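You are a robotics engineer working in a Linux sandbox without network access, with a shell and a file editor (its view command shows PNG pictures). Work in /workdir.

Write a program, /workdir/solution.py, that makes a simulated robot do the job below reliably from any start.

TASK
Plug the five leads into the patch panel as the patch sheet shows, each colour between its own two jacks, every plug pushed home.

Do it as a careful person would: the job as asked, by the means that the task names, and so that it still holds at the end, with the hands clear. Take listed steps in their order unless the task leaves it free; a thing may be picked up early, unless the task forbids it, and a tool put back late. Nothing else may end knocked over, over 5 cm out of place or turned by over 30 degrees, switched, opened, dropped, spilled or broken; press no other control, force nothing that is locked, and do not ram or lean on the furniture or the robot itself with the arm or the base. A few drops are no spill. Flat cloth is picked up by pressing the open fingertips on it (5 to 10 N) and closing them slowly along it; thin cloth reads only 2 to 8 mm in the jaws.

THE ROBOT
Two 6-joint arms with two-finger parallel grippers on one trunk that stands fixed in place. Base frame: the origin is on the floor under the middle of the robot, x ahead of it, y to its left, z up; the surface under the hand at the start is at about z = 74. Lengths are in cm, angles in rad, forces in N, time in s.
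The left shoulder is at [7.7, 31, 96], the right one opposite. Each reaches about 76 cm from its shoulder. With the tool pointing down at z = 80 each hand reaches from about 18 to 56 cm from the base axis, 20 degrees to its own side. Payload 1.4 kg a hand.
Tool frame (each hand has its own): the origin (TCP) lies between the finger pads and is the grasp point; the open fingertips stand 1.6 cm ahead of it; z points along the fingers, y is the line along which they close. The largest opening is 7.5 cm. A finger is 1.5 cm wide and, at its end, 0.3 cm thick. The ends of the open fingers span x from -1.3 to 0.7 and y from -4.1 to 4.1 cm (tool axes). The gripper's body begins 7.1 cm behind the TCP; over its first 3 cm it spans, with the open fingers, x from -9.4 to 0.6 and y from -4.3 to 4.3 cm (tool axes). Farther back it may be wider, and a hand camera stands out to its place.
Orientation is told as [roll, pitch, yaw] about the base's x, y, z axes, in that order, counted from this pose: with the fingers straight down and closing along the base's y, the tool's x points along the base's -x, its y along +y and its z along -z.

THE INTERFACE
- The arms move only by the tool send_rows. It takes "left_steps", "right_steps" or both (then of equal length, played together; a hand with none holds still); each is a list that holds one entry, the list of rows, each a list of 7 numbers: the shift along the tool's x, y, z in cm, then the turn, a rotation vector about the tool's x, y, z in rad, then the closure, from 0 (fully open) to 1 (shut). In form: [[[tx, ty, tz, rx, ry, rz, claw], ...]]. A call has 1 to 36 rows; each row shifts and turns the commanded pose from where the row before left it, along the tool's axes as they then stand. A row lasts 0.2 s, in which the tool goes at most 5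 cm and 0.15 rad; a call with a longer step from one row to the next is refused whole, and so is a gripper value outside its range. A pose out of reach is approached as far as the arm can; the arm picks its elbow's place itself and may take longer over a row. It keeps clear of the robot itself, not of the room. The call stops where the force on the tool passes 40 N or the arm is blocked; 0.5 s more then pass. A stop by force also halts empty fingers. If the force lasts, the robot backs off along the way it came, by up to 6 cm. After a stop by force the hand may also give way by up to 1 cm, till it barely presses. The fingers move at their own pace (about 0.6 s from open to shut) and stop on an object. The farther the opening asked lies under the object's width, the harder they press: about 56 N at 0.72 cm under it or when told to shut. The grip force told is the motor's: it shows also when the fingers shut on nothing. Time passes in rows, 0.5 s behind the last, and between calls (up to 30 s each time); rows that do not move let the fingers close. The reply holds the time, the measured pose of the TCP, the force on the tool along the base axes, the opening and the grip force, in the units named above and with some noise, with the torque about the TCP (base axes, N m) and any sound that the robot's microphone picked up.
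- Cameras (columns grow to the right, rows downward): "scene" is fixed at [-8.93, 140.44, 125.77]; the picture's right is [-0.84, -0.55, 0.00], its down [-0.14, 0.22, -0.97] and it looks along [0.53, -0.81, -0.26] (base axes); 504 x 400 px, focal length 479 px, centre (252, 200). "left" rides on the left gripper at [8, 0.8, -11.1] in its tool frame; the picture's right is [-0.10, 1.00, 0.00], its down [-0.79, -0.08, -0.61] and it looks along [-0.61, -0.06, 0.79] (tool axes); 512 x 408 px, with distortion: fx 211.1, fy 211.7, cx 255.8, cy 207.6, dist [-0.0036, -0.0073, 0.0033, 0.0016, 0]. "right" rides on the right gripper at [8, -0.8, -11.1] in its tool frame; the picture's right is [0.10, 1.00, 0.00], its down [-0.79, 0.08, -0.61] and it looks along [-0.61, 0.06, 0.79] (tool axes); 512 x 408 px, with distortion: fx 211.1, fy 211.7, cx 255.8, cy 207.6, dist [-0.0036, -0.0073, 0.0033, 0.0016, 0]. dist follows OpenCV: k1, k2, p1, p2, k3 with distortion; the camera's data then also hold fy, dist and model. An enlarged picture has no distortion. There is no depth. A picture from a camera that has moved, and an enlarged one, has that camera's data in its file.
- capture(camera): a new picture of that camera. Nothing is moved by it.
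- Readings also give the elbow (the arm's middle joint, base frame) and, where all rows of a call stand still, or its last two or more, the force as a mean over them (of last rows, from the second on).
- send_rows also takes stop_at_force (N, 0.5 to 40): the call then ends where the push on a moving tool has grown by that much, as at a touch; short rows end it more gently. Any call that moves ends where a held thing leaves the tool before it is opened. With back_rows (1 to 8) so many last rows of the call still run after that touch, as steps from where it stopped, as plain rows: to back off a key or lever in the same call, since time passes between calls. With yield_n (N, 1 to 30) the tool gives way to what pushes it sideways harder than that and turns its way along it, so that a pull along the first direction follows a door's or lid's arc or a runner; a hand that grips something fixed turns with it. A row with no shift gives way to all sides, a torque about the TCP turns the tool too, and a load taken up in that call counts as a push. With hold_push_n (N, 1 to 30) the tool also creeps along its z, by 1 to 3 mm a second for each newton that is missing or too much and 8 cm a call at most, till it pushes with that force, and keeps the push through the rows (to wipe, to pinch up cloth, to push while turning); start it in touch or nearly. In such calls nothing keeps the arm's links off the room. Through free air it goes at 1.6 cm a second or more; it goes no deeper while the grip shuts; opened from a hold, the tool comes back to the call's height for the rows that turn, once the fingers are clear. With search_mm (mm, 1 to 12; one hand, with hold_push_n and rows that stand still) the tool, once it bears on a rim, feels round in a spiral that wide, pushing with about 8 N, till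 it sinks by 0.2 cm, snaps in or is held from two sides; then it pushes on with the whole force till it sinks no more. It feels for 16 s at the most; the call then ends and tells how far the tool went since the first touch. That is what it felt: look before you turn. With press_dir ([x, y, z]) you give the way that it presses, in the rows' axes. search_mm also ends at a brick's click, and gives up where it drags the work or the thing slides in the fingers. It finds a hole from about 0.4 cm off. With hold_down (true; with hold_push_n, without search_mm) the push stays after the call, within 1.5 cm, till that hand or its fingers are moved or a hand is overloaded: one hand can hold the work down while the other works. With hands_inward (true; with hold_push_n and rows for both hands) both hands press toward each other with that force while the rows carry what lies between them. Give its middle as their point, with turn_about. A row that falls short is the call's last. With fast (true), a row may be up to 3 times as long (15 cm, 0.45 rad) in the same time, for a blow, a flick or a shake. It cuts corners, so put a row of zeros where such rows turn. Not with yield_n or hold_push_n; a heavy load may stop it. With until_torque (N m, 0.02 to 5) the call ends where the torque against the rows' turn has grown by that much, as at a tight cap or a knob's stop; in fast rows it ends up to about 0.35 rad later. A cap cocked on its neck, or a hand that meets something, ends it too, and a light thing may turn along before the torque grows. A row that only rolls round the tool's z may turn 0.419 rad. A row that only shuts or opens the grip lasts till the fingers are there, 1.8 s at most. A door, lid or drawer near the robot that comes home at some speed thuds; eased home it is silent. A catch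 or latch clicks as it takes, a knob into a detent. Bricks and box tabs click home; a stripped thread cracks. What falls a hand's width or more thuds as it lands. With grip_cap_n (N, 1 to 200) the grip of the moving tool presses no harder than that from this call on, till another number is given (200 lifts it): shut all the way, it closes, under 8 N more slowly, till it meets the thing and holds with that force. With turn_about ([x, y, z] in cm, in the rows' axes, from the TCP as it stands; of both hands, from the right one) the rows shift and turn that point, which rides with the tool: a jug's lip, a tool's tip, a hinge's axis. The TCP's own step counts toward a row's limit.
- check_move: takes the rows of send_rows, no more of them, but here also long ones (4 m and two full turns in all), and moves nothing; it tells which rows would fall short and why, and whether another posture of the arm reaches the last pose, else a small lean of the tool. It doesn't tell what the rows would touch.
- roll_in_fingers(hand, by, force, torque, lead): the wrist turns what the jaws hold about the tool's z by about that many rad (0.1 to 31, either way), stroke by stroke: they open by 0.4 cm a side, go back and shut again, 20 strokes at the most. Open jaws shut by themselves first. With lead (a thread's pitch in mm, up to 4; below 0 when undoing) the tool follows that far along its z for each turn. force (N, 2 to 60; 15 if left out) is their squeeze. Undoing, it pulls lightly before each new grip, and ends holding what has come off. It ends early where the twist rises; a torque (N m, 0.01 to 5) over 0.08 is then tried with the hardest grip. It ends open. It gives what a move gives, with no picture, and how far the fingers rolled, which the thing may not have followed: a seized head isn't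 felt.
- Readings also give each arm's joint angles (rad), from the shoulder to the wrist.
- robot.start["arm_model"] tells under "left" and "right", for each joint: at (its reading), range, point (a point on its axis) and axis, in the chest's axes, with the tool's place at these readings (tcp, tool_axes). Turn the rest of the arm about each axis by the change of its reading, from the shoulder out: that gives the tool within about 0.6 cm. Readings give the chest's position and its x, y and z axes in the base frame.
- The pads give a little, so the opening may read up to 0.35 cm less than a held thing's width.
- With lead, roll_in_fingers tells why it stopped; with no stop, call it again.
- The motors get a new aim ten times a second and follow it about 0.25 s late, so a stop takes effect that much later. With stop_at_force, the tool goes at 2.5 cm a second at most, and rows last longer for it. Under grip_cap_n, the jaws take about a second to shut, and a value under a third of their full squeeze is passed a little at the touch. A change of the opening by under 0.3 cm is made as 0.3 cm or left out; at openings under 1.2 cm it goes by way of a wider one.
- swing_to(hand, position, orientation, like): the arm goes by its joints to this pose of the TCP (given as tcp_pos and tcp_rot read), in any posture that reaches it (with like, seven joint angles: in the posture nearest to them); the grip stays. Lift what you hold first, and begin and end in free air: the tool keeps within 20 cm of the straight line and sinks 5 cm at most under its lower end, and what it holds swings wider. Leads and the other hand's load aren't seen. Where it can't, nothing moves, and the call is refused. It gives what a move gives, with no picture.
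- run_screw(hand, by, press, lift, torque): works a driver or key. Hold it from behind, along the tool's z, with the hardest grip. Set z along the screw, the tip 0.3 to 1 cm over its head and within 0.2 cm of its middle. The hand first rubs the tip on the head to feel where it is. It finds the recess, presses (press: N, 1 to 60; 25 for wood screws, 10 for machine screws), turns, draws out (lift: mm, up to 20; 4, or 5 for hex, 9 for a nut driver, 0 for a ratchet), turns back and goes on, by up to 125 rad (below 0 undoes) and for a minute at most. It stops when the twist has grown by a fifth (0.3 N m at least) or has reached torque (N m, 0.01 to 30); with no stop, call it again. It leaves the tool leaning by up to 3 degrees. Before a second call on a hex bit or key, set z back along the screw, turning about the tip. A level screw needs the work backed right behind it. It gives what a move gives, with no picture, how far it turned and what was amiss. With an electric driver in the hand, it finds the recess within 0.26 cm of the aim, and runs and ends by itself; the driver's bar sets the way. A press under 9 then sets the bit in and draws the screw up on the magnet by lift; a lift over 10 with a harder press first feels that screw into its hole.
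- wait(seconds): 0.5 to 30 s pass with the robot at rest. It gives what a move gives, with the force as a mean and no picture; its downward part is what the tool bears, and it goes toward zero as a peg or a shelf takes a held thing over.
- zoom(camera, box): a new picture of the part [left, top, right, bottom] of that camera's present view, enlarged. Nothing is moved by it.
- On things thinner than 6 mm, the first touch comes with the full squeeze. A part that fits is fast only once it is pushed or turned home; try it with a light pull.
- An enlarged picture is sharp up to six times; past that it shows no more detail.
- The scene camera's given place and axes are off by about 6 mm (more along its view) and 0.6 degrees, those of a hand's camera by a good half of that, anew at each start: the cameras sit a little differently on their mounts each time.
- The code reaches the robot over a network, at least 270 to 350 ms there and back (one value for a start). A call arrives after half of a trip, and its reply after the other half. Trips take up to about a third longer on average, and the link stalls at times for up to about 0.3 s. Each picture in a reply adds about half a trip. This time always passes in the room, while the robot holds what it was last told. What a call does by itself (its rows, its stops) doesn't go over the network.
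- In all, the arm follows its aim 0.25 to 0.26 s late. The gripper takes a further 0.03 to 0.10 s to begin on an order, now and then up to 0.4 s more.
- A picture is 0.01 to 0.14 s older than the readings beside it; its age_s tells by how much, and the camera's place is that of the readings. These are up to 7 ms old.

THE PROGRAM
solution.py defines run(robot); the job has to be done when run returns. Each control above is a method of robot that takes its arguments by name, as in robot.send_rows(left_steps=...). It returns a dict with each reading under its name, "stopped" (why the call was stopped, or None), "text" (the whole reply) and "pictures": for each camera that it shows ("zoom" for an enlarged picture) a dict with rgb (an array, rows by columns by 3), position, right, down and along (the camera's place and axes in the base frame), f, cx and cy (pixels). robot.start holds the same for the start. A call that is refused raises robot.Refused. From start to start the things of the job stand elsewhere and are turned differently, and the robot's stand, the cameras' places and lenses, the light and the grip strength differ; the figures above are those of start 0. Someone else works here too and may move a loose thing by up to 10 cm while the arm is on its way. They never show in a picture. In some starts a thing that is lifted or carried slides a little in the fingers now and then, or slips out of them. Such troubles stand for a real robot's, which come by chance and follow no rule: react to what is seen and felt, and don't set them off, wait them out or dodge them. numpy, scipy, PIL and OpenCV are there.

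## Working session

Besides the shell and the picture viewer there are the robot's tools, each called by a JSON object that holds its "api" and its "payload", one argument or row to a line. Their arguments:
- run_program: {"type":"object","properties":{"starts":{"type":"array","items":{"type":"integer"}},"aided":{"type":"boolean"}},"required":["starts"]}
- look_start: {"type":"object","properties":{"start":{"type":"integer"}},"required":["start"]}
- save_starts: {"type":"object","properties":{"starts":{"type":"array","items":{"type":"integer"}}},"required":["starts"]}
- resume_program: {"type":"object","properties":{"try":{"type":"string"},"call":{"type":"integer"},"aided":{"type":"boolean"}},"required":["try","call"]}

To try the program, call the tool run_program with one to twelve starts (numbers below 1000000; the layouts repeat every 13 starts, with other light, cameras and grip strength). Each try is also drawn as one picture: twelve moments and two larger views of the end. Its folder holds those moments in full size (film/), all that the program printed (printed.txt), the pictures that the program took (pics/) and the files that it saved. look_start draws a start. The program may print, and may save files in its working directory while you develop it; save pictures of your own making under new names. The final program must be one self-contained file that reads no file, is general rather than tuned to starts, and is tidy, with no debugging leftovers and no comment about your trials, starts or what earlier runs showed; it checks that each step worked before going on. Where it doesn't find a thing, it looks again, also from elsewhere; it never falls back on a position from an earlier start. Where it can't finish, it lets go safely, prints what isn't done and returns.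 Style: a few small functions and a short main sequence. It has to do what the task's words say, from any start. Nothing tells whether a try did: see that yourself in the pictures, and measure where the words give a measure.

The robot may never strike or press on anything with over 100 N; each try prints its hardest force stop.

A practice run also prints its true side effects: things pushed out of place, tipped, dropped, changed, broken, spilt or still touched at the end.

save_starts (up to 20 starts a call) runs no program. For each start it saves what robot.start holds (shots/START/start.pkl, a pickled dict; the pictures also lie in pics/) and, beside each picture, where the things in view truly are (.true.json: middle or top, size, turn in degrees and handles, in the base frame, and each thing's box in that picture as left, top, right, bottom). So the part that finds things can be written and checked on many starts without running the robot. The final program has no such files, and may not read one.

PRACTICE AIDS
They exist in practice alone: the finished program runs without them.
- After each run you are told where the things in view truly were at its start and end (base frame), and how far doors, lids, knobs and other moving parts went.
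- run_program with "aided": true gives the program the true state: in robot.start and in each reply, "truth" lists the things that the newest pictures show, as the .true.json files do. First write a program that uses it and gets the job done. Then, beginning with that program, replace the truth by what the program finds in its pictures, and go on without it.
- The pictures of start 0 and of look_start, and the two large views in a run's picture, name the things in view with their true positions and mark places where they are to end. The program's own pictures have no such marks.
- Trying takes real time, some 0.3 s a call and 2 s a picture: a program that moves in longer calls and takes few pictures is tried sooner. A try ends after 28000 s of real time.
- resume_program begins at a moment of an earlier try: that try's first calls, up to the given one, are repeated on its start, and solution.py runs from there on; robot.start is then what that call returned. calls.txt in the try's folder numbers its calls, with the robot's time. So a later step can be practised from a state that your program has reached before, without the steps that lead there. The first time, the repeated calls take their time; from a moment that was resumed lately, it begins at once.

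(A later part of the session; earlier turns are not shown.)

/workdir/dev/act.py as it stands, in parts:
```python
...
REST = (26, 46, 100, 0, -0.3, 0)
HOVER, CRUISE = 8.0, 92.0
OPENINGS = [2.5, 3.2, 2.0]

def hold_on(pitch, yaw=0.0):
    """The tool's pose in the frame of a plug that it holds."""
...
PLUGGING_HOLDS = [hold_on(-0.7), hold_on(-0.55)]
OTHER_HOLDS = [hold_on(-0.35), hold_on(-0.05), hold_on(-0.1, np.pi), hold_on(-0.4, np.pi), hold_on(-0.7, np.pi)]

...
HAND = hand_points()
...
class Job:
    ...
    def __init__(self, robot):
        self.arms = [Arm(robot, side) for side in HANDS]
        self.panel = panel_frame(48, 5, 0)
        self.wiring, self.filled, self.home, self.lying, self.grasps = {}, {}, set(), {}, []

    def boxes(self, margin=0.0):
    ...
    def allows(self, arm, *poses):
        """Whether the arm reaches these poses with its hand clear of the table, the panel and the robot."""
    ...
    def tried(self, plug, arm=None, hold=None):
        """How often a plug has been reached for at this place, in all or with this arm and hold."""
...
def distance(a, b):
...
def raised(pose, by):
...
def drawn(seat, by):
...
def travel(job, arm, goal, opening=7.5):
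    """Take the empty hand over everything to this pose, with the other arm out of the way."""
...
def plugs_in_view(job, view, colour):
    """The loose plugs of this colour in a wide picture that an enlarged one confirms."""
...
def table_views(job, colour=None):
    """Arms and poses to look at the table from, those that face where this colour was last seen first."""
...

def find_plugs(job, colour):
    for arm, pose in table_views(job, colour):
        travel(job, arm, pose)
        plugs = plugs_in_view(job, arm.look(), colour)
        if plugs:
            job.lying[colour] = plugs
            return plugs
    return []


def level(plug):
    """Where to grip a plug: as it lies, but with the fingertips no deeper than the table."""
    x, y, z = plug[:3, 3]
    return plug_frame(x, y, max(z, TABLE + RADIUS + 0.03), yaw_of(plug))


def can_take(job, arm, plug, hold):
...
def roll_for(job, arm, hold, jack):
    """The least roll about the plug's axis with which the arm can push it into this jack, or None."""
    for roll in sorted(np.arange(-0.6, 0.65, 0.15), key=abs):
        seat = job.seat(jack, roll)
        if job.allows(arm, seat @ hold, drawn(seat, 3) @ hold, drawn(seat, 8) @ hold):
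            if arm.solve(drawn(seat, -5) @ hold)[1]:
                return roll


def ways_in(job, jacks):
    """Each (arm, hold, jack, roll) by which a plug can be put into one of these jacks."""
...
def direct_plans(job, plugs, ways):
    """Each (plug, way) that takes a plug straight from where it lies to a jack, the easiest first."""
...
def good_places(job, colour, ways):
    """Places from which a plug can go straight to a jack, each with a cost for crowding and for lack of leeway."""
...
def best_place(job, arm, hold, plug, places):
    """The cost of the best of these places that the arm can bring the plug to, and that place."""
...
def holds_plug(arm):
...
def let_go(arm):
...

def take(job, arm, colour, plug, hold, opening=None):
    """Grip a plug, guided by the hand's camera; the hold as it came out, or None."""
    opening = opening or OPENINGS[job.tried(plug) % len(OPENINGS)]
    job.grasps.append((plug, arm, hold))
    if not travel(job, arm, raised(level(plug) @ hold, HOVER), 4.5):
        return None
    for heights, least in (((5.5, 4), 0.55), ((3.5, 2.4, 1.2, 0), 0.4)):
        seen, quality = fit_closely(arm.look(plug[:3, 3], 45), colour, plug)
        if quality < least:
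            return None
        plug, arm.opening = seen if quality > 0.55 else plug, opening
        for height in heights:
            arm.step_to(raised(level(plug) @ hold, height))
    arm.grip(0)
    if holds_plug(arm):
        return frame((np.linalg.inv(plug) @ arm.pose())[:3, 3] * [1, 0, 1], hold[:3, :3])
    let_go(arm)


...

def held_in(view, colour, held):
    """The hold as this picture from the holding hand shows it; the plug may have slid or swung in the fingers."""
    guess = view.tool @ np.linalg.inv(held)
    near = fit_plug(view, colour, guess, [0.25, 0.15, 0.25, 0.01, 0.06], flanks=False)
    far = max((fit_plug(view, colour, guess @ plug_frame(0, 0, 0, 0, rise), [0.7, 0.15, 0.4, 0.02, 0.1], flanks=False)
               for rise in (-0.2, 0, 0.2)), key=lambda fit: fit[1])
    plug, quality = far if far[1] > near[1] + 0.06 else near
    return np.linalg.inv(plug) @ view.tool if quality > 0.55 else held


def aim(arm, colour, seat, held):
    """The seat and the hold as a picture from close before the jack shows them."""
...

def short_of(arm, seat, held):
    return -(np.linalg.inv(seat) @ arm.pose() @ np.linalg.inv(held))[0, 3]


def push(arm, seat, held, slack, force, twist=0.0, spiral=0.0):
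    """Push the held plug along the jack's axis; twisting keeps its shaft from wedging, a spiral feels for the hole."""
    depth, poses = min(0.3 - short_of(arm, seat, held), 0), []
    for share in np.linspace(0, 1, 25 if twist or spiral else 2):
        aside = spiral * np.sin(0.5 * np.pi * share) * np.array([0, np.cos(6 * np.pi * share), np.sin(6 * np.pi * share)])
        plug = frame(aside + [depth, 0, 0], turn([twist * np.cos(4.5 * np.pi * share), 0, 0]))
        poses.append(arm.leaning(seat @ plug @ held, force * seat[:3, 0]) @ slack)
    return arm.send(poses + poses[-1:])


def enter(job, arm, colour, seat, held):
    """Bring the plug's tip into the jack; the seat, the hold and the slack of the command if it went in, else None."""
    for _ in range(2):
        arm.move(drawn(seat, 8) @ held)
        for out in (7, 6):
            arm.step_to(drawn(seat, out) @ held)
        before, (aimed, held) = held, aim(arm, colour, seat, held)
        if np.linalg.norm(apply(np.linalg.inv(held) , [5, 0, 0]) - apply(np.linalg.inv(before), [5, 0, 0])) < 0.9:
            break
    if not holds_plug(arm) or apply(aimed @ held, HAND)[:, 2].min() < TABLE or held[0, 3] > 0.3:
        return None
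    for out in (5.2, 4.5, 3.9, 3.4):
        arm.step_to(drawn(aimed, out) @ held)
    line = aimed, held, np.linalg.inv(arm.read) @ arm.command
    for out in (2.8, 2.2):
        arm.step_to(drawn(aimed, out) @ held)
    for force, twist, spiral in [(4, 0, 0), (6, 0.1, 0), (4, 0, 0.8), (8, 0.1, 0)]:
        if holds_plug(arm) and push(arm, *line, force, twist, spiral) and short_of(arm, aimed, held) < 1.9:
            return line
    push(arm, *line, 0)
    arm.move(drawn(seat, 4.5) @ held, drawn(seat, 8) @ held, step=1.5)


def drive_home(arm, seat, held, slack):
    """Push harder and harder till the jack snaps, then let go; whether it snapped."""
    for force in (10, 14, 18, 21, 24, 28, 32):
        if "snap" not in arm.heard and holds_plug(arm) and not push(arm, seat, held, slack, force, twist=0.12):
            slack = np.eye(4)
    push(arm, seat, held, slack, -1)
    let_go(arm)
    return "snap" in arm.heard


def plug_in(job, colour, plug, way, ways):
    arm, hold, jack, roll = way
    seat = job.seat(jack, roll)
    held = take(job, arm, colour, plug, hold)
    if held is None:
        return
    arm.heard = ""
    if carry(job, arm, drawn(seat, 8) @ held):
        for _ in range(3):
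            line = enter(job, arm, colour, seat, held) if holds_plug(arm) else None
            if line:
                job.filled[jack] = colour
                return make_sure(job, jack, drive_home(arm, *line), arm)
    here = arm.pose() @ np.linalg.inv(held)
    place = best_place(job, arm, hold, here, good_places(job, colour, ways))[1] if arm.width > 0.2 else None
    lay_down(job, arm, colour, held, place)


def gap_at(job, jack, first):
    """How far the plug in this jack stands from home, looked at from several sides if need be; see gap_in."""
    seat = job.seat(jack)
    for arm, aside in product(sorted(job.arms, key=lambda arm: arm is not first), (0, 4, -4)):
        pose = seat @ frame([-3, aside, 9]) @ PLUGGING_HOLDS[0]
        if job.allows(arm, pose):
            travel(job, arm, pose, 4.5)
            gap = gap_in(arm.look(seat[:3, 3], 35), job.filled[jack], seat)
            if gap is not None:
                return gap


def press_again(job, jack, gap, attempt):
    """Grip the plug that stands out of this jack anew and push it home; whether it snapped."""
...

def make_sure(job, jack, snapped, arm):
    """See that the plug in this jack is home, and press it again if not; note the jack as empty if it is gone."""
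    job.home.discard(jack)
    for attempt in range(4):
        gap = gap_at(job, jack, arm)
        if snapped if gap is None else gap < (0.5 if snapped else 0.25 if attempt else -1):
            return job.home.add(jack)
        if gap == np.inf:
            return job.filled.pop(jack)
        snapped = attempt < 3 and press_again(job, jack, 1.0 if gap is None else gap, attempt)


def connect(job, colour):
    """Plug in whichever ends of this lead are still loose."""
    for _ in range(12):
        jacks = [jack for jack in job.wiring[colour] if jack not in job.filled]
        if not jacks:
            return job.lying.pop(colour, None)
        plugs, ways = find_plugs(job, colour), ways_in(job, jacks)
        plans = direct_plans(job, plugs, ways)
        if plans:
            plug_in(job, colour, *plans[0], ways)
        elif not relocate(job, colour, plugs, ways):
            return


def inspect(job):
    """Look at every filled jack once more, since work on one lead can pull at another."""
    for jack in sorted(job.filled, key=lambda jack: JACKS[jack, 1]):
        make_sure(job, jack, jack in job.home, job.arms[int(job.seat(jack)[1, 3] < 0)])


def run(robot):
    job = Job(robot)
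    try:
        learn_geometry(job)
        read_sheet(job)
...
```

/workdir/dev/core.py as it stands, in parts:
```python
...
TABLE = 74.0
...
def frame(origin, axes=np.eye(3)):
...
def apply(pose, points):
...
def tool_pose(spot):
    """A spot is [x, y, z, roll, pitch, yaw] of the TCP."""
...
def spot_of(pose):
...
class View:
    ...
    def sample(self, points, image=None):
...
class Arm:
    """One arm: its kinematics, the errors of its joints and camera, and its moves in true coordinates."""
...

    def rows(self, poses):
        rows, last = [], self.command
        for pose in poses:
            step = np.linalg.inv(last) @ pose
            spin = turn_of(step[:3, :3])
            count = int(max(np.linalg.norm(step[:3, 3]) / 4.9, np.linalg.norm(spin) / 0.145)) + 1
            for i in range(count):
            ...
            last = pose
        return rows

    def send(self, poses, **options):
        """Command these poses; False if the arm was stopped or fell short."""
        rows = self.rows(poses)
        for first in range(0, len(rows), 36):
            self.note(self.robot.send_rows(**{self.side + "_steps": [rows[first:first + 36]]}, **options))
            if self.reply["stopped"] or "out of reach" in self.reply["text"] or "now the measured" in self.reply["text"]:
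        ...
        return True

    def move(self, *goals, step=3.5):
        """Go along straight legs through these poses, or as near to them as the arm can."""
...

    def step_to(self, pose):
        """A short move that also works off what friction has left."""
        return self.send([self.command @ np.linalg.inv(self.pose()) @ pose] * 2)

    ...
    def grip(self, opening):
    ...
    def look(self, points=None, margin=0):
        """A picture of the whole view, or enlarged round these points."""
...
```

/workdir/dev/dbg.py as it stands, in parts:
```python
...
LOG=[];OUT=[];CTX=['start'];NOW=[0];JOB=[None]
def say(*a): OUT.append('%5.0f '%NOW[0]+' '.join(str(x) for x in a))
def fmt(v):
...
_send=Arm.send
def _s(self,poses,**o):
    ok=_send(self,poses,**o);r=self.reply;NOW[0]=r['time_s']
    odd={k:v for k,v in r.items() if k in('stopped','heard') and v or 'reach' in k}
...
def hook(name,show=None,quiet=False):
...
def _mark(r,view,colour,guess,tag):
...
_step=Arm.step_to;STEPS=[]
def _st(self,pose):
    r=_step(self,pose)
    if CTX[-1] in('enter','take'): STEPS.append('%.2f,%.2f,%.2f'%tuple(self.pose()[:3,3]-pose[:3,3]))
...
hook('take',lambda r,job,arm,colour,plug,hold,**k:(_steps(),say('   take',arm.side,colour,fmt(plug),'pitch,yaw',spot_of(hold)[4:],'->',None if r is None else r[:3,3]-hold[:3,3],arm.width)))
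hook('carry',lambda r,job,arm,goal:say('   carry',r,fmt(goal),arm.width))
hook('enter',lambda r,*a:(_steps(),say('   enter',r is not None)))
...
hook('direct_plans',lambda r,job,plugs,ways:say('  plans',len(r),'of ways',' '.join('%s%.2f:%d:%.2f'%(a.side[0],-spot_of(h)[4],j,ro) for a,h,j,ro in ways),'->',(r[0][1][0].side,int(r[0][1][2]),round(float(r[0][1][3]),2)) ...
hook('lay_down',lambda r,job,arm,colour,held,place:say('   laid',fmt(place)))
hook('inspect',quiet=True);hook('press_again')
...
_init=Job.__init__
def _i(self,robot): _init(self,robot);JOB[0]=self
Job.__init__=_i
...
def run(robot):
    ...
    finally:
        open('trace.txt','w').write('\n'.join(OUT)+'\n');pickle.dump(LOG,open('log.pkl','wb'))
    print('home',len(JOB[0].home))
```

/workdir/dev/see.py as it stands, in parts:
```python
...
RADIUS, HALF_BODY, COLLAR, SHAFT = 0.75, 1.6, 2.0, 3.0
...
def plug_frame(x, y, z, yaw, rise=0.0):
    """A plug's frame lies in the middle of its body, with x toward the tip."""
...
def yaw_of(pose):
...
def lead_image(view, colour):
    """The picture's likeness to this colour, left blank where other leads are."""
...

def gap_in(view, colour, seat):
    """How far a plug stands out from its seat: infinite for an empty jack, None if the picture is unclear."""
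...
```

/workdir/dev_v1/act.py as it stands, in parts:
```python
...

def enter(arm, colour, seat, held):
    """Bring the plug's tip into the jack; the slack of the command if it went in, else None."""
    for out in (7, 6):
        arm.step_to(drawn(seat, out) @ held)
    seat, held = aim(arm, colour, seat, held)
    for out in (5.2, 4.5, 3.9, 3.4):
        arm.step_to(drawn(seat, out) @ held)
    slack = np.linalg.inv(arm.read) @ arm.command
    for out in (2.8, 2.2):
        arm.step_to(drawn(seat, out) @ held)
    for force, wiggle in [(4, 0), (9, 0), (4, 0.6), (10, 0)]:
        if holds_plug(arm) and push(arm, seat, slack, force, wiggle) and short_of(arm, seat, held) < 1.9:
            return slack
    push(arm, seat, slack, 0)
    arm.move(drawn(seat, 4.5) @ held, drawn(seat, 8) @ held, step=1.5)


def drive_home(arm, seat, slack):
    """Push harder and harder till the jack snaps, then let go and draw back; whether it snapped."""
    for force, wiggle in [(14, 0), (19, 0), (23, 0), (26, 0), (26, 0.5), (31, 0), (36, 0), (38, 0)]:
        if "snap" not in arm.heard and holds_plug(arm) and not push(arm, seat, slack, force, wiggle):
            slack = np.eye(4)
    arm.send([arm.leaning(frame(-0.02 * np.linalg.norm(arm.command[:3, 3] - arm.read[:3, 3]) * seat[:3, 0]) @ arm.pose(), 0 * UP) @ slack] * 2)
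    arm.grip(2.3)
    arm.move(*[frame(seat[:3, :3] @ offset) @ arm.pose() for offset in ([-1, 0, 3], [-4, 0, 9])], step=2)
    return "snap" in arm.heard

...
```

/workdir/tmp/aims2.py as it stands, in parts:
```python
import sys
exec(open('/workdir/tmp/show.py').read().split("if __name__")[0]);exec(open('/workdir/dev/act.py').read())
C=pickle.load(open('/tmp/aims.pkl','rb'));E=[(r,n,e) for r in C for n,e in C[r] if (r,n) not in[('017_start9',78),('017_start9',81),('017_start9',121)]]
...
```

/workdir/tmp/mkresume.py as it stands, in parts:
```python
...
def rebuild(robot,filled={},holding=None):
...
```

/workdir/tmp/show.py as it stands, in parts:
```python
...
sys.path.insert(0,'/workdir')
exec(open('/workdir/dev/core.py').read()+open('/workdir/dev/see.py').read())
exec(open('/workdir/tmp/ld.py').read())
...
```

```bash
cd /workdir && python3 - <<'EOF'
p='/workdir/dev/see.py';s=open(p).read()
s=s.replace('''def gap_in(view, colour, seat):''','''def fit_cord(view, colour, guess, reach=1.5):
    """The stretch of cord within reach to either side of guess, and how well it suits the picture."""
    steps = np.array(list(product(np.arange(-reach, reach + 0.01, 0.1), np.linspace(-0.5, 0.5, 11))))
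    stretches = [guess @ plug_frame(0, aside, 0, yaw) for aside, yaw in steps]
    lines = [np.linspace([-1.5, aside, 0], [1.5, aside, 0], 9) for aside in (0, -0.6, 0.6)]
    middle, left, right = (view.sample([apply(s, line) for s in stretches], lead_image(view, colour)) for line in lines)
    match = np.nan_to_num(np.tanh((middle - np.fmax(left, right)) / 0.12)).mean(1)
    best = np.argmax(match - np.abs(steps) @ [0.05, 0.1])
    return stretches[best], match[best]


def crossed(view, colour, pose, width):
    """Whether another lead lies across a strip this wide along the frame's x."""
    strip = np.stack(np.meshgrid(np.linspace(-1.6, 1.6, 17), np.linspace(-width / 2, width / 2, 9), 0.0), -1)[:, :, 0]
    return np.isnan(view.sample(apply(pose, strip), lead_image(view, colour))).mean() > 0.05


def free_cord(view, colour, plug):
    """Stretches of this plug's cord that no other lead comes near, each with its distance from the plug."""
    stretch, found = plug_frame(*plug[:2, 3], TABLE + RADIUS, yaw_of(plug)) @ frame([-3.5, 0, 0]), []
    for behind in np.arange(5, 14, 1.5):
        stretch, quality = fit_cord(view, colour, stretch @ frame([-1.5, 0, 0]), 0.5)
        if quality > 0.5 and not crossed(view, colour, stretch, 3):
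            found.append((stretch, behind))
    return found


def gap_in(view, colour, seat):''')
open(p,'w').write(s)

p='/workdir/dev/act.py';s=open(p).read()
def swap(start,end,new):
    global s
    a=s.index(start);b=s.index(end,a);s=s[:a]+new+s[b:]
s=s.replace("for rise in (-0.2, 0, 0.2))","for rise in (0, 0.2))")
s=s.replace("""        self.wiring, self.filled, self.home, self.lying, self.grasps = {}, {}, set(), {}, []
""","""        self.wiring, self.filled, self.home = {}, {}, set()
        self.lying, self.grasps, self.caught = {}, [], set()
""")
swap("def find_plugs(","def level(",'''def find_plugs(job, colour):
    """A wide picture that shows loose plugs of this colour, and those plugs."""
    for arm, pose in table_views(job, colour):
        travel(job, arm, pose)
        view = arm.look()
        plugs = plugs_in_view(job, view, colour)
        if plugs:
            job.lying[colour] = plugs
            break
    return view, plugs


''')
swap("def take(","def held_in(",'''def take(job, arm, colour, thing, hold, cord=False, opening=None):
    """Grip a plug or a stretch of cord, guided by the hand's camera; the hold as it came out, or None."""
    opening = opening or OPENINGS[job.tried(thing) % len(OPENINGS)]
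    job.grasps.append((thing, arm, hold))
    if not travel(job, arm, raised(level(thing) @ hold, HOVER), 4.5):
        return None
    for heights, least in (((5.5, 4), 0.55), ((3.5, 2.4, 1.2, -0.3 * cord), 0.4)):
        seen, quality = (fit_cord if cord else fit_closely)(arm.look(thing[:3, 3], 45), colour, thing)
        if quality < least:
            return None
        thing, arm.opening = seen if quality > 0.55 else thing, opening
        for height in heights:
            arm.step_to(raised(level(thing) @ hold, height))
    arm.grip(0)
    if EMPTY < arm.width < 0.7 if cord else holds_plug(arm):
        return frame((np.linalg.inv(thing) @ arm.pose())[:3, 3] * [1, 0, 1], hold[:3, :3])
    let_go(arm)


def route_to(job, start, goal, height):
    """Poses a short way apart that lead from start round the front of the panel to goal, at this height."""
    corners = [start, raised(start, max(height - 2 - start[2, 3], 0))]
    local = np.linalg.inv(job.panel) @ raised(start, height - start[2, 3])
    if local[0, 3] > -9 and abs(local[1, 3]) > 24:
        local[:2, 3] = -11, np.clip(local[1, 3], -32, 32)
        corners.append(job.panel @ local)
    elif np.linalg.norm(start[:2, 3] - goal[:2, 3]) > 15:
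        corners[1] = raised(start, max(height - start[2, 3], 0))
    spots = [spot_of(pose) for pose in corners + [raised(goal, max(height - goal[2, 3], 2)), goal]]
    return [tool_pose(spot) for a, b in zip(spots, spots[1:])
            for spot in np.linspace(a, b, int(np.linalg.norm((b - a)[:3]) / 6) + 2)[1:]]


def carry(job, arm, colour, goal, dangle=0.0):
    """Bring the hand with its lead to this pose; False if it lost the lead or a caught cord held it back."""
    for pose in route_to(job, arm.pose(), goal, CARRY + dangle):
        arm.move(pose, step=2.5)
        if arm.width < EMPTY:
            return False
        if arm.reply["stopped"] or distance(arm.read, arm.command) > 2.2:
            arm.send([arm.read])
            job.caught.add(colour)
            return False
    return distance(arm.pose(), goal) < 2.5


def lay_down(job, arm, colour, held, places, dangle=0.0):
    """Lay the plug at the first of these places that it can be brought to."""
    for place in places:
        if place is not None and arm.width > EMPTY and carry(job, arm, colour, raised(place @ held, 2), dangle):
            arm.step_to(raised(place @ held, 0.1))
            break
    job.lying[colour] = [arm.pose() @ np.linalg.inv(held)]
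    let_go(arm)


def relocate(job, colour, handles, ways):
    """Move a plug to where it can go straight to a jack; False if no hand can take any of the handles.

    A handle is the plug itself or a stretch of its cord, with its distance from the plug.
    """
    grasps = [(arm, hold, thing, behind) for (thing, behind), arm, hold in product(handles, job.arms, ALL_HOLDS)
              if can_take(job, arm, thing, hold)]
    places, plans = good_places(job, colour, ways) if grasps else [], []
    for arm, hold, thing, behind in grasps:
        cost, place = best_place(job, arm, drawn(np.eye(4), behind) @ hold, drawn(thing, -behind), places)
        if place is not None:
            plans.append((cost + 3 * behind + 15 * job.tried(thing, arm, hold), place, arm, hold, thing, behind))
    if plans:
        _, place, arm, hold, thing, behind = min(plans, key=lambda plan: plan[0])
        held = take(job, arm, colour, thing, hold, cord=behind > 0)
        if held is not None:
            job.caught.discard(colour)
            lay_down(job, arm, colour, drawn(np.eye(4), behind) @ held, [place, drawn(level(thing), -behind)], behind)
    return bool(plans)


''')
swap("def short_of(","def push(",'''def offset(arm, seat, held):
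    """Where the held plug is, from its seat."""
    return (np.linalg.inv(seat) @ arm.pose() @ np.linalg.inv(held))[:3, 3]


''')
s=s.replace("min(0.3 - short_of(arm, seat, held), 0)","min(offset(arm, seat, held)[0] + 0.3, 0)")
swap("def enter(","def drive_home(",'''def enter(arm, colour, seat, held):
    """Bring the plug's tip into the jack; the seat, the hold and the slack of the command if it went in, else None."""
    for _ in range(2):
        arm.move(drawn(seat, STANDOFF) @ held)
        for out in (8, 7):
            arm.step_to(raised(drawn(seat, out), -0.3) @ held)
        before, (aimed, held) = held, aim(arm, colour, seat, held)
        if np.linalg.norm(apply(before @ np.linalg.inv(held), TIP) - TIP) < 0.9:
            break
    if not holds_plug(arm) or apply(aimed @ held, HAND)[:, 2].min() < TABLE or held[0, 3] > 0.3:
        return None
    for out in (6.1, 5.3, 4.6, 4.0, 3.5):
        arm.step_to(drawn(aimed, out) @ held)
    line = aimed, held, np.linalg.inv(arm.read) @ arm.command
    if np.linalg.norm(offset(arm, aimed, held)[1:]) > 0.8:
        return None
    for out in (2.9, 2.3):
        arm.step_to(drawn(aimed, out) @ held)
    for force, twist, spiral in [(4, 0, 0), (6, 0.1, 0), (4, 0, 0.8), (8, 0.1, 0)]:
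        if holds_plug(arm) and push(arm, *line, force, twist, spiral) and offset(arm, aimed, held)[0] > -1.9:
            return line
    push(arm, *line, 0)
    arm.move(drawn(seat, 4.5) @ held, drawn(seat, STANDOFF) @ held, step=1.5)


''')
swap("def plug_in(","def gap_at(",'''def insert(job, arm, colour, jack, seat, held):
    """Put the held plug into the jack before it and push it home; False if it found no way in."""
    arm.heard = ""
    for _ in range(3):
        line = holds_plug(arm) and enter(arm, colour, seat, held)
        if line:
            job.filled[jack] = colour
            make_sure(job, jack, drive_home(arm, *line), arm)
            return True
    return False


def plug_in(job, colour, plugs, ways):
    """Take one of these plugs straight to a jack; False if there is no way to try that."""
    plans = direct_plans(job, plugs, ways)
    if not plans:
        return False
    plug, (arm, hold, jack, roll) = plans[0]
    seat, held = job.seat(jack, roll), take(job, arm, colour, plug, hold)
    if held is None:
        return True
    if not carry(job, arm, colour, drawn(seat, STANDOFF) @ held):
        lay_down(job, arm, colour, held, [level(plug)])
    elif not insert(job, arm, colour, jack, seat, held):
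        _, place = best_place(job, arm, hold, drawn(seat, STANDOFF), good_places(job, colour, ways))
        lay_down(job, arm, colour, held, [place, level(plug)])
    return True


''')
swap("def make_sure(","def inspect(",'''def make_sure(job, jack, snapped, arm):
    """See that the plug in this jack is home, and press it again if not; note the jack as empty if it is gone."""
    job.home.discard(jack)
    for attempt in range(4):
        gap = gap_at(job, jack, arm)
        if gap == np.inf:
            del job.filled[jack]
            return
        if snapped and (gap is None or gap < 0.5) or attempt and gap is not None and gap < 0.25:
            job.home.add(jack)
            return
        snapped = attempt < 3 and press_again(job, jack, 1.0 if gap is None else gap, attempt)


def advance(job, colour, jacks):
    """Plug in one end of this lead, or else move it to a better place; False if nothing can be tried."""
    (view, plugs), ways = find_plugs(job, colour), ways_in(job, jacks)
    free = [plug for plug in plugs if colour not in job.caught and job.tried(plug) < 3 and not crossed(view, colour, plug, 1)]
    return (plug_in(job, colour, free, ways)
            or relocate(job, colour, [(plug, 0) for plug in free], ways)
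            or relocate(job, colour, [handle for plug in plugs for handle in free_cord(view, colour, plug)], ways)
            or plug_in(job, colour, plugs, ways)
            or relocate(job, colour, [(plug, 0) for plug in plugs], ways))


def connect(job, colour):
    """Plug in whichever ends of this lead are still loose."""
    for _ in range(12):
        jacks = [jack for jack in job.wiring[colour] if jack not in job.filled]
        if not jacks:
            job.lying.pop(colour, None)
        if not jacks or not advance(job, colour, jacks):
            return


''')
s=s.replace("HOVER, CRUISE = 8.0, 92.0\n","HOVER, STANDOFF, CARRY, CRUISE = 8.0, 9.0, 84.5, 92.0\nEMPTY = 0.08\nTIP = np.array([COLLAR + SHAFT, 0, 0])\n")
s=s.replace("OTHER_HOLDS = [hold_on(-0.35), hold_on(-0.05), hold_on(-0.1, np.pi), hold_on(-0.4, np.pi), hold_on(-0.7, np.pi)]","ALL_HOLDS = PLUGGING_HOLDS + [hold_on(-0.35), hold_on(-0.05)] + [hold_on(pitch, np.pi) for pitch in (-0.1, -0.4, -0.7)]")
s=s.replace("drawn(seat, 3) @ hold, drawn(seat, 8) @ hold)","drawn(seat, 3) @ hold, drawn(seat, STANDOFF) @ hold)")
open(p,'w').write(s)

p='/workdir/dev/dbg.py';s=open(p).read()
s=s.replace("hook('carry',lambda r,job,arm,goal:say('   carry',r,fmt(goal),arm.width))","""DEV=[]
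_move=Arm.move
def _mv(self,*a,**k):
    r=_move(self,*a,**k)
    if CTX[-1]=='carry': DEV.append('%.1f'%distance(self.read,self.command))
    return r
Arm.move=_mv
hook('carry',lambda r,job,arm,colour,goal,*a:(say('   carry',r,fmt(goal),arm.width,'dev',' '.join(DEV)),DEV.clear()))
hook('fit_cord',lambda r,view,colour,guess,*a:0 if a else _mark(r,view,colour,guess,'fit cord'))
hook('crossed',lambda r,view,colour,pose,w:say('  crossed #%d'%view.n,colour,fmt(pose)) if r and w==1 else 0)
hook('free_cord',lambda r,view,colour,plug:say('  free_cord #%d'%view.n,colour,fmt(r)))""")
s=s.replace("hook('lay_down',lambda r,job,arm,colour,held,place:say('   laid',fmt(place)))","hook('lay_down',lambda r,job,arm,colour,held,places,*a:say('   laid',fmt(places),fmt(job.lying[colour])))")
s=s.replace("r=self.reply;NOW[0]=r['time_s']","r=self.reply;NOW[0]=r['time_s']")
s=s.replace("""def _i(self,robot): _init(self,robot);JOB[0]=self""","""def _i(self,robot): _init(self,robot);JOB[0]=self;self.start=robot.start""")
s=s.replace("""pickle.dump(LOG,open('log.pkl','wb'))""","""pickle.dump(LOG,open('log.pkl','wb'));j=JOB[0]
        st=dict(j.start,pictures={k:dict(p,rgb=np.zeros(p['rgb'].shape,np.uint8)) for k,p in j.start['pictures'].items()})
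        pickle.dump(dict(start=st,err=[a.error for a in j.arms],grey=[a.grey for a in j.arms],panel=j.panel,wiring=j.wiring),open('state.pkl','wb'))""")
open(p,'w').write(s)
EOF
cat > dev/r4.py <<'EOF'
def _run(robot):
    job=rebuild(robot,{2:'white',9:'white',5:'blue',10:'blue',8:'red'});job.lying['red']=[plug_frame(54,-29,74.7,0)]
    connect(job,'red')
EOF
python3 tmp/mkresume.py 017_start9 dev/r4.py; awk '$2>651 && $2<659' runs/017_start9/calls.txt
```

```text
337 652.3 s send_rows
338 653.6 s send_rows
339 654.0 s zoom
340 658.3 s send_rows
341 658.7 s zoom
```

{"api": "resume_program", "payload": {
  "try": "017_start9",
  "call": 339
}}

```text
start 9: the program ran to its end; ended at 1197 s after 268 calls; force stops 1, the hardest at 40 N; side effects: none; picture: runs/021_start9/film.png
truly, at the start (base frame, cm): red patch lead middle [43.9, -22.7, 74.3]; red jack plug middle [56.2, -30.2, 74.7], turned -112.0 degrees; yellow patch lead middle [30.3, -36.7, 74.3]; yellow jack plug middle [44.6, -37.7, 74.7], turned -103.0 degrees; yellow jack plug middle [43.5, -42.3, 74.7], turned -103.0 degrees; green patch lead middle [29.1, 46.5, 74.3]; green jack plug middle [43.5, 46.2, 74.7], turned -100.0 degrees; green jack plug middle [42.7, 41.5, 74.7], turned -100.0 degrees; blue patch lead middle [28.1, 33.9, 74.3]; blue jack plug middle [42.5, 34.5, 74.7], turned -98.0 degrees; blue jack plug middle [41.9, 29.7, 74.7], turned -98.0 degrees; white patch lead middle [30.4, 10.4, 74.3]; white jack plug middle [24.5, 23.5, 74.7], turned 15.0 degrees; white jack plug middle [29.1, 24.8, 74.7], turned 15.0 degrees
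truly, at the end (base frame, cm): red patch lead middle [31.7, -3.1, 77.1]; red jack plug middle [31.5, -21.1, 74.8], turned -18.0 degrees; yellow patch lead middle [30.3, -36.7, 74.3]; yellow jack plug middle [44.6, -37.7, 74.7], turned -103.0 degrees; yellow jack plug middle [43.5, -42.3, 74.7], turned -103.0 degrees; green patch lead middle [29.1, 46.5, 74.3]; green jack plug middle [43.5, 46.2, 74.7], turned -100.0 degrees; green jack plug middle [42.7, 41.5, 74.7], turned -100.0 degrees; blue patch lead middle [34.2, -9.0, 76.4]; blue jack plug middle [47.1, -11.8, 81.2], turned -90.0 degrees; blue jack plug middle [47.1, -8.3, 77.8], turned -90.0 degrees; white patch lead middle [34.9, 3.5, 76.9]; white jack plug middle [47.1, -1.3, 77.8], turned -90.0 degrees; white jack plug middle [47.1, 9.2, 81.2], turned -90.0 degrees
home 5
```

```bash
cd /workdir && grep -v "wide\|verify\|steps\|plans" runs/021_start9/trace.txt | cut -c1-230 | head -70
```

```text
    0 > connect (, red)
  673      fit take red #4 <38.3 -9.9 74.7 y-44 r-1> q0.91 d [ 0.62 -0.07 -0.  ] [-0.   -0.02 -0.01]
  676      fit take red #5 <38.5 -9.9 74.7 y-44 r1> q0.86 d [ 0.14  0.19 -0.  ] [ 0.   -0.03  0.01]
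  688    take left red <37.9 -9.5 74.8 y-44 r-2> pitch,yaw [-0.7  0. ] -> None 2.27
  697   crossed #6 red <38.2 -10.0 74.8 y-37 r-3>
  697   free_cord #6 red ((<31.7 -5.3 74.8 y-37 r0>, 8.00), (<30.5 -4.4 74.8 y-42 r0>, 9.50), (<29.4 -3.4 74.8 y-48 r0>, 11.00), (<28.5 -2.2 74.8 y-54 r0>, 12.50))
  714      fit cord red #8 <31.7 -5.3 74.8 y-37 r0> q1.00 d [-0.  0.  0.] [0. 0. 0.]
  718      fit cord red #9 <31.7 -5.3 74.8 y-37 r0> q1.00 d [ 0. -0.  0.] [0. 0. 0.]
  724    ! left take {'stopped': 'stopped in row 2 (left hand): the force on the tool passed its limit at 40 N (the readings are from after the stop); the commanded pose is now the measured one'} [30.84 -4.74 75.84 -0.   -0.71 -0.
  725    take left red <31.7 -5.3 74.8 y-37 r0> pitch,yaw [-0.7  0. ] -> [ 0.06 -0.    0.27] 0.23
  738    carry True T[ 29.4  -14.86  77.95   0.    -0.7   -0.6 ] 0.23 dev 0.9 1.1 1.0 0.3 0.4 0.4 0.5 0.5
  743    laid (<36.8 -20.0 74.8 y-35 r0>, <38.2 -10.0 74.8 y-37 r0>) (<36.7 -19.9 74.9 y-35 r-0>)
  763      fit take red #12 <34.3 -21.4 74.7 y-62 r-2> q0.99 d [ 1.06  0.16 -0.  ] [-0.   -0.06 -0.  ]
  767      fit take red #13 <34.7 -21.7 74.7 y-62 r-1> q0.96 d [0.4  0.16 0.  ] [ 0.   -0.03  0.01]
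  774    take left red <33.7 -20.5 74.8 y-62 r-6> pitch,yaw [-0.7  0. ] -> [0.08 0.   0.48] 1.35
  777    carry False T[35.99 16.27 82.31  0.   -0.7  -0.  ] 1.35 dev 2.8
  780    carry False T[ 33.25 -19.64  78.1    0.    -0.7   -1.09] 1.35 dev 2.5
  783    laid (<33.7 -20.5 74.8 y-62 r0>) (<33.9 -19.6 78.7 y-61 r-5>)
  791   free_cord #14 red ((<31.6 -13.5 74.8 y-68 r0>, 5.00), (<31.0 -12.1 74.8 y-68 r0>, 6.50))
  808      fit cord red #16 <31.5 -13.6 74.8 y-68 r0> q1.00 d [ 0.  -0.1  0. ] [0. 0. 0.]
  811      fit cord red #17 <31.5 -13.6 74.8 y-62 r0> q0.97 d [0. 0. 0.] [0.  0.  0.1]
  818    take left red <31.6 -13.5 74.8 y-68 r0> pitch,yaw [-0.7  0. ] -> [ 0.24 -0.    0.29] 0.25
  826    carry True T[ 30.72 -14.53  77.97   0.    -0.7   -1.2 ] 0.25 dev 1.6 0.2 0.9 1.3 0.2
  832    laid (<32.8 -20.0 74.8 y-69 r0>, <33.5 -18.2 74.8 y-68 r0>) (<32.7 -20.0 75.0 y-69 r-0>)
  852      fit take red #20 <33.0 -21.0 74.6 y-75 r-5> q0.99 d [1.18 0.39 0.  ] [ 0.   -0.06  0.02]
  855      fit take red #21 <33.2 -21.1 74.6 y-74 r-3> q0.99 d [0.18 0.21 0.  ] [ 0.   -0.03  0.01]
  862    take left red <32.3 -20.0 74.8 y-75 r-8> pitch,yaw [-0.55  0.  ] -> [-0.1  -0.    0.44] 1.38
  865    carry False T[35.93 16.27 82.35  0.   -0.55 -0.  ] 1.35 dev 2.7
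  868    carry False T[ 32.05 -18.97  78.15  -0.    -0.55  -1.32] 1.35 dev 2.7
  871    laid (<32.3 -20.0 74.8 y-75 r0>) (<33.1 -20.1 78.4 y-73 r-4>)
  880   free_cord #22 red ((<31.2 -12.6 74.8 y-70 r0>, 5.00), (<30.7 -11.1 74.8 y-70 r0>, 6.50), (<30.2 -9.7 74.8 y-76 r0>, 8.00), (<30.1 -8.2 74.8 y-87 r0>, 9.50), (<30.1 -6.7 74.8 y-87 r0>, 11.00), (<30.0 -5.2 74.8 y-87 r0>, 12.
  896      fit cord red #24 <31.0 -12.6 74.8 y-70 r0> q0.89 d [ 0.  -0.2  0. ] [ 0.  0. -0.]
  899      fit cord red #25 <30.9 -12.7 74.8 y-70 r0> q0.89 d [-0.  -0.1  0. ] [ 0.  0. -0.]
  906    take left red <31.2 -12.6 74.8 y-70 r0> pitch,yaw [-0.55  0.  ] -> [ 0.24 -0.    0.26] 0.25
  909    carry False T[ 30.77 -14.65  78.02  -0.    -0.55  -1.2 ] 0.25 dev 2.3
  912    carry False T[ 30.93 -11.9   77.95   0.    -0.55  -1.22] 0.25 dev 2.3
  916    laid (<32.8 -20.0 74.8 y-69 r0>, <32.9 -17.3 74.8 y-70 r0>) (<31.5 -15.4 79.0 y-69 r-5>)
  925   free_cord #26 red ((<29.5 -8.3 74.8 y-71 r0>, 6.50), (<29.3 -3.8 74.8 y-94 r0>, 11.00), (<29.4 -2.3 74.8 y-94 r0>, 12.50))
  942      fit cord red #28 <29.7 -8.3 74.8 y-77 r0> q1.00 d [0.  0.2 0. ] [ 0.   0.  -0.1]
  946      fit cord red #29 <29.5 -8.3 74.8 y-83 r0> q1.00 d [ 0.  -0.2  0. ] [ 0.   0.  -0.1]
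  953    take left red <29.5 -8.3 74.8 y-71 r0> pitch,yaw [-0.7  0. ] -> [0.45 0.   0.36] 0.28
  966    carry True T[ 30.26 -13.32  78.04   0.    -0.7   -1.2 ] 0.28 dev 1.8 0.1 0.1 0.9 0.9 1.3 0.1 0.4
  970    laid (<32.8 -20.0 74.8 y-69 r0>, <31.6 -14.5 74.8 y-71 r0>) (<32.8 -19.9 75.0 y-69 r0>)
  990      fit take red #32 <32.3 -20.5 74.6 y-74 r-4> q0.99 d [1.29 0.26 0.  ] [ 0.   -0.07  0.01]
  994      fit take red #33 <32.4 -20.9 74.6 y-73 r-2> q0.96 d [0.38 0.   0.  ] [ 0.   -0.04  0.01]
 1001    take left red <31.7 -19.4 74.8 y-74 r-8> pitch,yaw [-0.7  0. ] -> [0.09 0.   0.52] 1.35
 1004    carry False T[35.99 16.27 82.35  0.   -0.7  -0.  ] 1.35 dev 2.6
 1006    carry False T[ 31.48 -18.41  78.14  -0.    -0.7   -1.3 ] 1.35 dev 2.5
 1010    laid (<31.7 -19.4 74.8 y-74 r0>) (<30.9 -18.4 78.4 y-73 r-5>)
 1019   free_cord #34 red ((<29.0 -11.4 74.8 y-69 r0>, 5.00), (<28.5 -10.0 74.8 y-75 r0>, 6.50), (<28.5 -8.4 74.8 y-98 r0>, 8.00), (<28.8 -6.9 74.8 y-104 r0>, 9.50), (<29.1 -5.5 74.8 y-104 r0>, 11.00), (<29.5 -4.0 74.8 y-104 r0>, 
 1036      fit cord red #36 <29.1 -11.4 74.8 y-75 r0> q1.00 d [0.  0.1 0. ] [ 0.   0.  -0.1]
 1039      fit cord red #37 <29.2 -11.4 74.8 y-81 r0> q0.89 d [0.  0.1 0. ] [ 0.   0.  -0.1]
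 1046    take left red <29.0 -11.4 74.8 y-69 r0> pitch,yaw [-0.7  0. ] -> [0.34 0.   0.36] 0.3
 1056    carry True T[ 29.25 -19.47  78.04   0.    -0.7   -0.9 ] 0.3 dev 1.7 0.3 1.1 1.2 0.6 0.7
 1062    laid (<32.8 -24.0 74.8 y-52 r0>, <30.7 -16.1 74.8 y-69 r0>) (<32.8 -24.0 74.9 y-52 r-0>)
 1082      fit take red #40 <33.7 -23.1 74.7 y-96 r1> q0.99 d [ 0.69  0.69 -0.  ] [-0.   -0.06 -0.01]
 1085      fit take red #41 <33.8 -23.1 74.7 y-96 r2> q0.99 d [ 0.01  0.13 -0.  ] [ 0.   -0.03  0.01]
 1093    take left red <33.1 -22.3 74.8 y-96 r-3> pitch,yaw [-0.7  0. ] -> [-0.04 -0.    0.45] 1.3
 1096    carry False T[35.87 16.27 82.28  0.   -0.7  -0.  ] 1.3 dev 3.3
 1099    carry False T[ 33.2  -21.22  78.06   0.    -0.7   -1.68] 1.3 dev 2.5
 1102    laid (<33.1 -22.3 74.8 y-96 r0>) (<33.5 -21.7 78.3 y-95 r-5>)
 1111   free_cord #42 red ((<34.5 -14.0 74.8 y-90 r0>, 5.00), (<34.3 -12.5 74.8 y-73 r0>, 6.50), (<33.7 -11.1 74.8 y-55 r0>, 8.00), (<32.7 -9.9 74.8 y-50 r0>, 9.50), (<31.8 -8.8 74.8 y-50 r0>, 11.00), (<30.9 -7.6 74.8 y-61 r0>, 12
 1130      fit cord red #44 <33.2 -14.0 74.8 y-61 r0> q1.00 d [-0.  -1.3  0. ] [0.  0.  0.5]
 1133      fit cord red #45 <33.6 -13.8 74.8 y-61 r0> q1.00 d [-0.   0.5  0. ] [ 0.  0. -0.]
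 1141    take left red <34.5 -14.0 74.8 y-90 r0> pitch,yaw [-0.7  0. ] -> [-0.02 -0.    0.25] 0.17
 1151    carry True T[ 29.03 -19.19  77.93   0.    -0.7   -0.9 ] 0.17 dev 1.9 0.4 1.3 0.5 0.2 0.3
 1156    laid (<32.8 -24.0 74.8 y-52 r0>, <34.5 -19.0 74.8 y-90 r0>) (<32.8 -23.9 75.0 y-52 r0>)
 1177      fit take red #48 <30.9 -24.0 74.7 y-107 r3> q0.99 d [0.64 0.8  0.  ] [-0.   -0.07 -0.01]
 1180      fit take red #49 <31.0 -24.1 74.7 y-106 r4> q0.99 d [ 0.08  0.13 -0.  ] [ 0.   -0.03  0.01]
 1188    take left red <30.3 -23.2 74.7 y-106 r-2> pitch,yaw [-0.7  0. ] -> [ 0.11 -0.    0.51] 1.35
```

```bash
cd /workdir && grep "steps" runs/021_start9/trace.txt | head -6 | cut -c1-200; awk '$2>717 && $2<727' runs/021_start9/calls.txt; grep " ! " runs/021_start9/trace.txt | cut -c180-; python3 tmp/show.py -c3 -s0.7 021_start9 2 6 9
```

```text
  688      steps -0.18,0.15,-0.14 | 0.03,-0.08,0.37 | -0.23,0.12,-0.22 | -0.10,0.18,-0.04 | 0.20,-0.18,0.57 | 0.69,-0.61,1.05
  725      steps 0.09,0.24,-0.09 | -0.06,0.19,-0.00 | 0.01,0.06,-0.09 | 0.05,-0.08,0.04 | -0.01,0.09,0.02 | -0.02,-0.08,0.53
  774      steps -0.20,0.24,-0.13 | -0.23,0.31,-0.40 | -0.01,-0.07,0.13 | -0.04,-0.05,-0.02 | 0.24,-0.17,0.45 | 0.11,0.10,0.31
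  818      steps -0.10,0.10,-0.23 | 0.06,-0.00,0.22 | 0.27,0.18,0.02 | -0.16,0.11,-0.18 | -0.23,0.36,-0.34 | 0.07,-0.15,0.59
  862      steps -0.36,0.39,-0.89 | 0.08,-0.16,0.51 | -0.06,-0.06,0.01 | 0.17,-0.07,0.24 | 0.00,0.34,-0.22 | -0.00,0.22,0.32
  906      steps -0.19,0.38,-0.26 | -0.02,0.09,0.01 | 0.07,-0.05,0.09 | -0.06,0.06,-0.12 | 0.08,-0.10,0.18 | -0.01,-0.09,0.52
367 717.7 s send_rows
368 718.1 s zoom
369 719.6 s send_rows
370 720.9 s send_rows
371 722.2 s send_rows
372 723.5 s send_rows
373 725.0 s send_rows
374 726.5 s send_rows
e measured one'} [30.84 -4.74 75.84 -0.   -0.71 -0.64]
```

View /workdir/tmp/a.png

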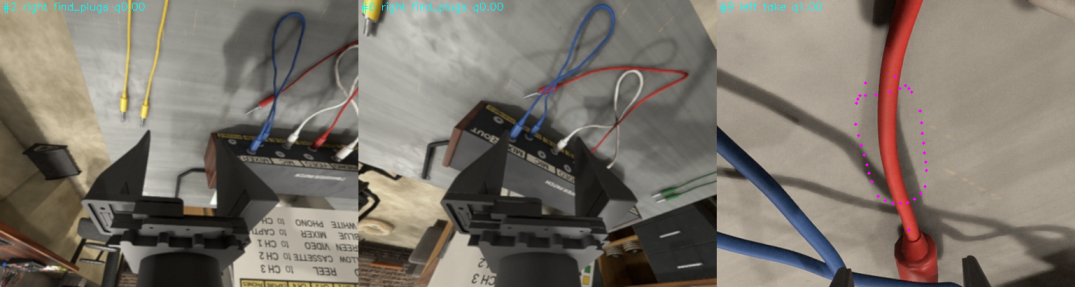

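```bash
cd /workdir && python3 - <<'EOF'
p='/workdir/dev/core.py';s=open(p).read()
s=s.replace("    def rows(self, poses):","    def rows(self, poses, pace):").replace("np.linalg.norm(step[:3, 3]) / 4.9,","np.linalg.norm(step[:3, 3]) / pace,")
s=s.replace('''    def send(self, poses, **options):
        """Command these poses; False if the arm was stopped or fell short."""
        rows = self.rows(poses)''','''    def send(self, poses, pace=4.9):
        """Command these poses, in rows no longer than pace; False if the arm was stopped or fell short."""
        rows = self.rows(poses, pace)''').replace("[rows[first:first + 36]]}, **options))","[rows[first:first + 36]]}))")
s=s.replace("    def step_to(self, pose):","    def step_to(self, pose, pace=1.5):").replace("@ pose] * 2)","@ pose] * 2, pace)")
open(p,'w').write(s)
p='/workdir/dev/act.py';s=open(p).read()
s=s.replace("            arm.step_to(raised(level(thing) @ hold, height))","            arm.step_to(raised(level(thing) @ hold, height), GENTLE if height < 1 else 1.5)")
s=s.replace("            arm.step_to(raised(place @ held, 0.1))\n            break\n","            break\n")
s=s.replace('''    job.lying[colour] = [arm.pose() @ np.linalg.inv(held)]
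''','''    plug = arm.pose() @ np.linalg.inv(held)
    lowered = raised(arm.pose(), TABLE + RADIUS + 0.3 - plug[2, 3])
    if arm.width > EMPTY and (job.allows(arm, lowered) or distance(lowered, arm.pose()) < 3):
        arm.step_to(lowered, GENTLE)
    job.lying[colour] = [plug]
''')
s=s.replace('''        if arm.reply["stopped"] or distance(arm.read, arm.command) > 2.2:''','''        if arm.reply["stopped"] or np.linalg.norm((arm.command - arm.read)[:3, 3] * [1, 1, 0.5]) > 2.5:''')
s=s.replace("EMPTY = 0.08\n","EMPTY, GENTLE = 0.06, 0.3\n")
s=s.replace("    return distance(arm.pose(), goal) < 2.5","    return distance(arm.pose(), goal) < 3")
open(p,'w').write(s)
p='/workdir/dev/dbg.py';s=open(p).read()
s=s.replace("def _s(self,poses,**o):\n    ok=_send(self,poses,**o)","def _s(self,poses,*o):\n    ok=_send(self,poses,*o)").replace("def _st(self,pose):\n    r=_step(self,pose)","def _st(self,pose,*a):\n    r=_step(self,pose,*a)")
s=s.replace("DEV.append('%.1f'%distance(self.read,self.command))","DEV.append('%.1f'%np.linalg.norm((self.command-self.read)[:3,3]*[1,1,.5]))")
open(p,'w').write(s)
EOF
cat > dev/r5.py <<'EOF'
def _run(robot):
    job=rebuild(robot,{2:'white',9:'white',5:'blue',10:'blue',8:'red'},'left');arm=job.arms[0]
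    held=frame([.18,0,.38])@hold_on(-.7);plug=plug_frame(37.7,-11.7,74.75,np.radians(-57))
    if not carry(job,arm,'red',drawn(job.seat(1),STANDOFF)@held):
        lay_down(job,arm,'red',held,[level(plug)])
    connect(job,'red');inspect(job)
EOF
python3 tmp/mkresume.py 017_start9 dev/r5.py; awk '$2>738 && $2<747' runs/017_start9/calls.txt
```

```text
376 738.2 s send_rows
377 739.5 s send_rows
378 741.0 s send_rows
379 745.7 s send_rows
```

{"api": "resume_program", "payload": {
  "try": "017_start9",
  "call": 378
}}

```text
start 9: the program ran to its end; ended at 928 s after 95 calls; force stops 0; side effects: none; picture: runs/022_start9/film.png
truly, at the start (base frame, cm): red patch lead middle [43.9, -22.7, 74.3]; red jack plug middle [56.2, -30.2, 74.7], turned -112.0 degrees; yellow patch lead middle [30.3, -36.7, 74.3]; yellow jack plug middle [44.6, -37.7, 74.7], turned -103.0 degrees; yellow jack plug middle [43.5, -42.3, 74.7], turned -103.0 degrees; green patch lead middle [29.1, 46.5, 74.3]; green jack plug middle [43.5, 46.2, 74.7], turned -100.0 degrees; green jack plug middle [42.7, 41.5, 74.7], turned -100.0 degrees; blue patch lead middle [28.1, 33.9, 74.3]; blue jack plug middle [42.5, 34.5, 74.7], turned -98.0 degrees; blue jack plug middle [41.9, 29.7, 74.7], turned -98.0 degrees; white patch lead middle [30.4, 10.4, 74.3]; white jack plug middle [24.5, 23.5, 74.7], turned 15.0 degrees; white jack plug middle [29.1, 24.8, 74.7], turned 15.0 degrees
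truly, at the end (base frame, cm): red patch lead middle [35.8, 13.0, 78.5]; red jack plug middle [47.1, 16.2, 81.2], turned 89.0 degrees; red jack plug middle [47.1, 5.7, 77.8], turned -90.0 degrees; yellow patch lead middle [30.3, -36.7, 74.3]; yellow jack plug middle [44.6, -37.7, 74.7], turned -103.0 degrees; yellow jack plug middle [43.5, -42.3, 74.7], turned -103.0 degrees; green patch lead middle [29.1, 46.5, 74.3]; green jack plug middle [43.5, 46.2, 74.7], turned -100.0 degrees; green jack plug middle [42.7, 41.5, 74.7], turned -100.0 degrees; blue patch lead middle [34.7, -9.3, 76.8]; blue jack plug middle [47.1, -11.8, 81.2], turned -90.0 degrees; blue jack plug middle [47.1, -8.3, 77.8], turned -90.0 degrees; white patch lead middle [35.0, 3.6, 76.7]; white jack plug middle [47.1, -1.3, 77.8], turned -90.0 degrees; white jack plug middle [47.1, 9.2, 81.2], turned -90.0 degrees; patch sheet middle [74.5, 9.1, 92.3], turned -90.0 degrees
home 6
```

```bash
cd /workdir && grep -v "wide\|verify\|steps\|plans\|fit \|push\|seen" runs/022_start9/trace.txt | cut -c1-200 | head -50
```

```text
  745    carry False T[36.09 16.27 82.21  0.   -0.7  -0.  ] 0.23 dev 2.1 1.0 0.8 4.9
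  752    carry True T[ 37.22 -10.96  77.99   0.    -0.7   -0.99] 0.2 dev 0.0 1.3 0.2 1.0
  758    laid (<37.7 -11.7 74.8 y-57 r0>) (<38.2 -12.6 77.6 y-57 r1>)
  758 > connect (, red)
  768   free_cord #0 red ((<29.5 -3.0 74.8 y-41 r0>, 11.00), (<28.5 -1.9 74.8 y-46 r0>, 12.50))
  798    take left red <29.5 -3.0 74.8 y-41 r0> pitch,yaw [-0.35  0.  ] -> [ 0.26 -0.    0.14] 0.17
  811    ! left carry {'left hand out of reach, approached as far as the arm can': "row 3 (row 3: the arm would meet the robot's body; short by 0.5 cm and 0.0 rad)"} [ 27.41 -13.48  78.26   0.    -0.3
  811    carry True T[ 27.36 -13.45  77.97   0.    -0.35  -0.6 ] 0.17 dev 1.0 0.2 0.1 0.4 0.5 0.4 0.8 0.0
  818    laid (<36.8 -20.0 74.8 y-35 r0>, <37.8 -10.1 74.8 y-41 r0>) (<36.9 -20.0 77.2 y-34 r0>)
  851    take left red <36.2 -19.5 74.8 y-46 r-2> pitch,yaw [-0.7  0. ] -> [0.12 0.   0.43] 1.32
  866    carry True T[36.02 16.27 82.26  0.   -0.7  -0.  ] 1.32 dev 1.4 0.2 0.4 0.4 0.4 0.5 0.7 0.6 0.9
  870      ring #8 [ 0.    0.12 -0.1 ] q0.79
  887    enter True
  899    snapped True
  901    gap 1 -0.10
  901 < connect None
  909    final 5 0.02
  911    final 10 0.04
  914    final 9 0.08
  923    final 8 -0.06
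  925    final 2 0.15
  928    final 1 -0.10
```

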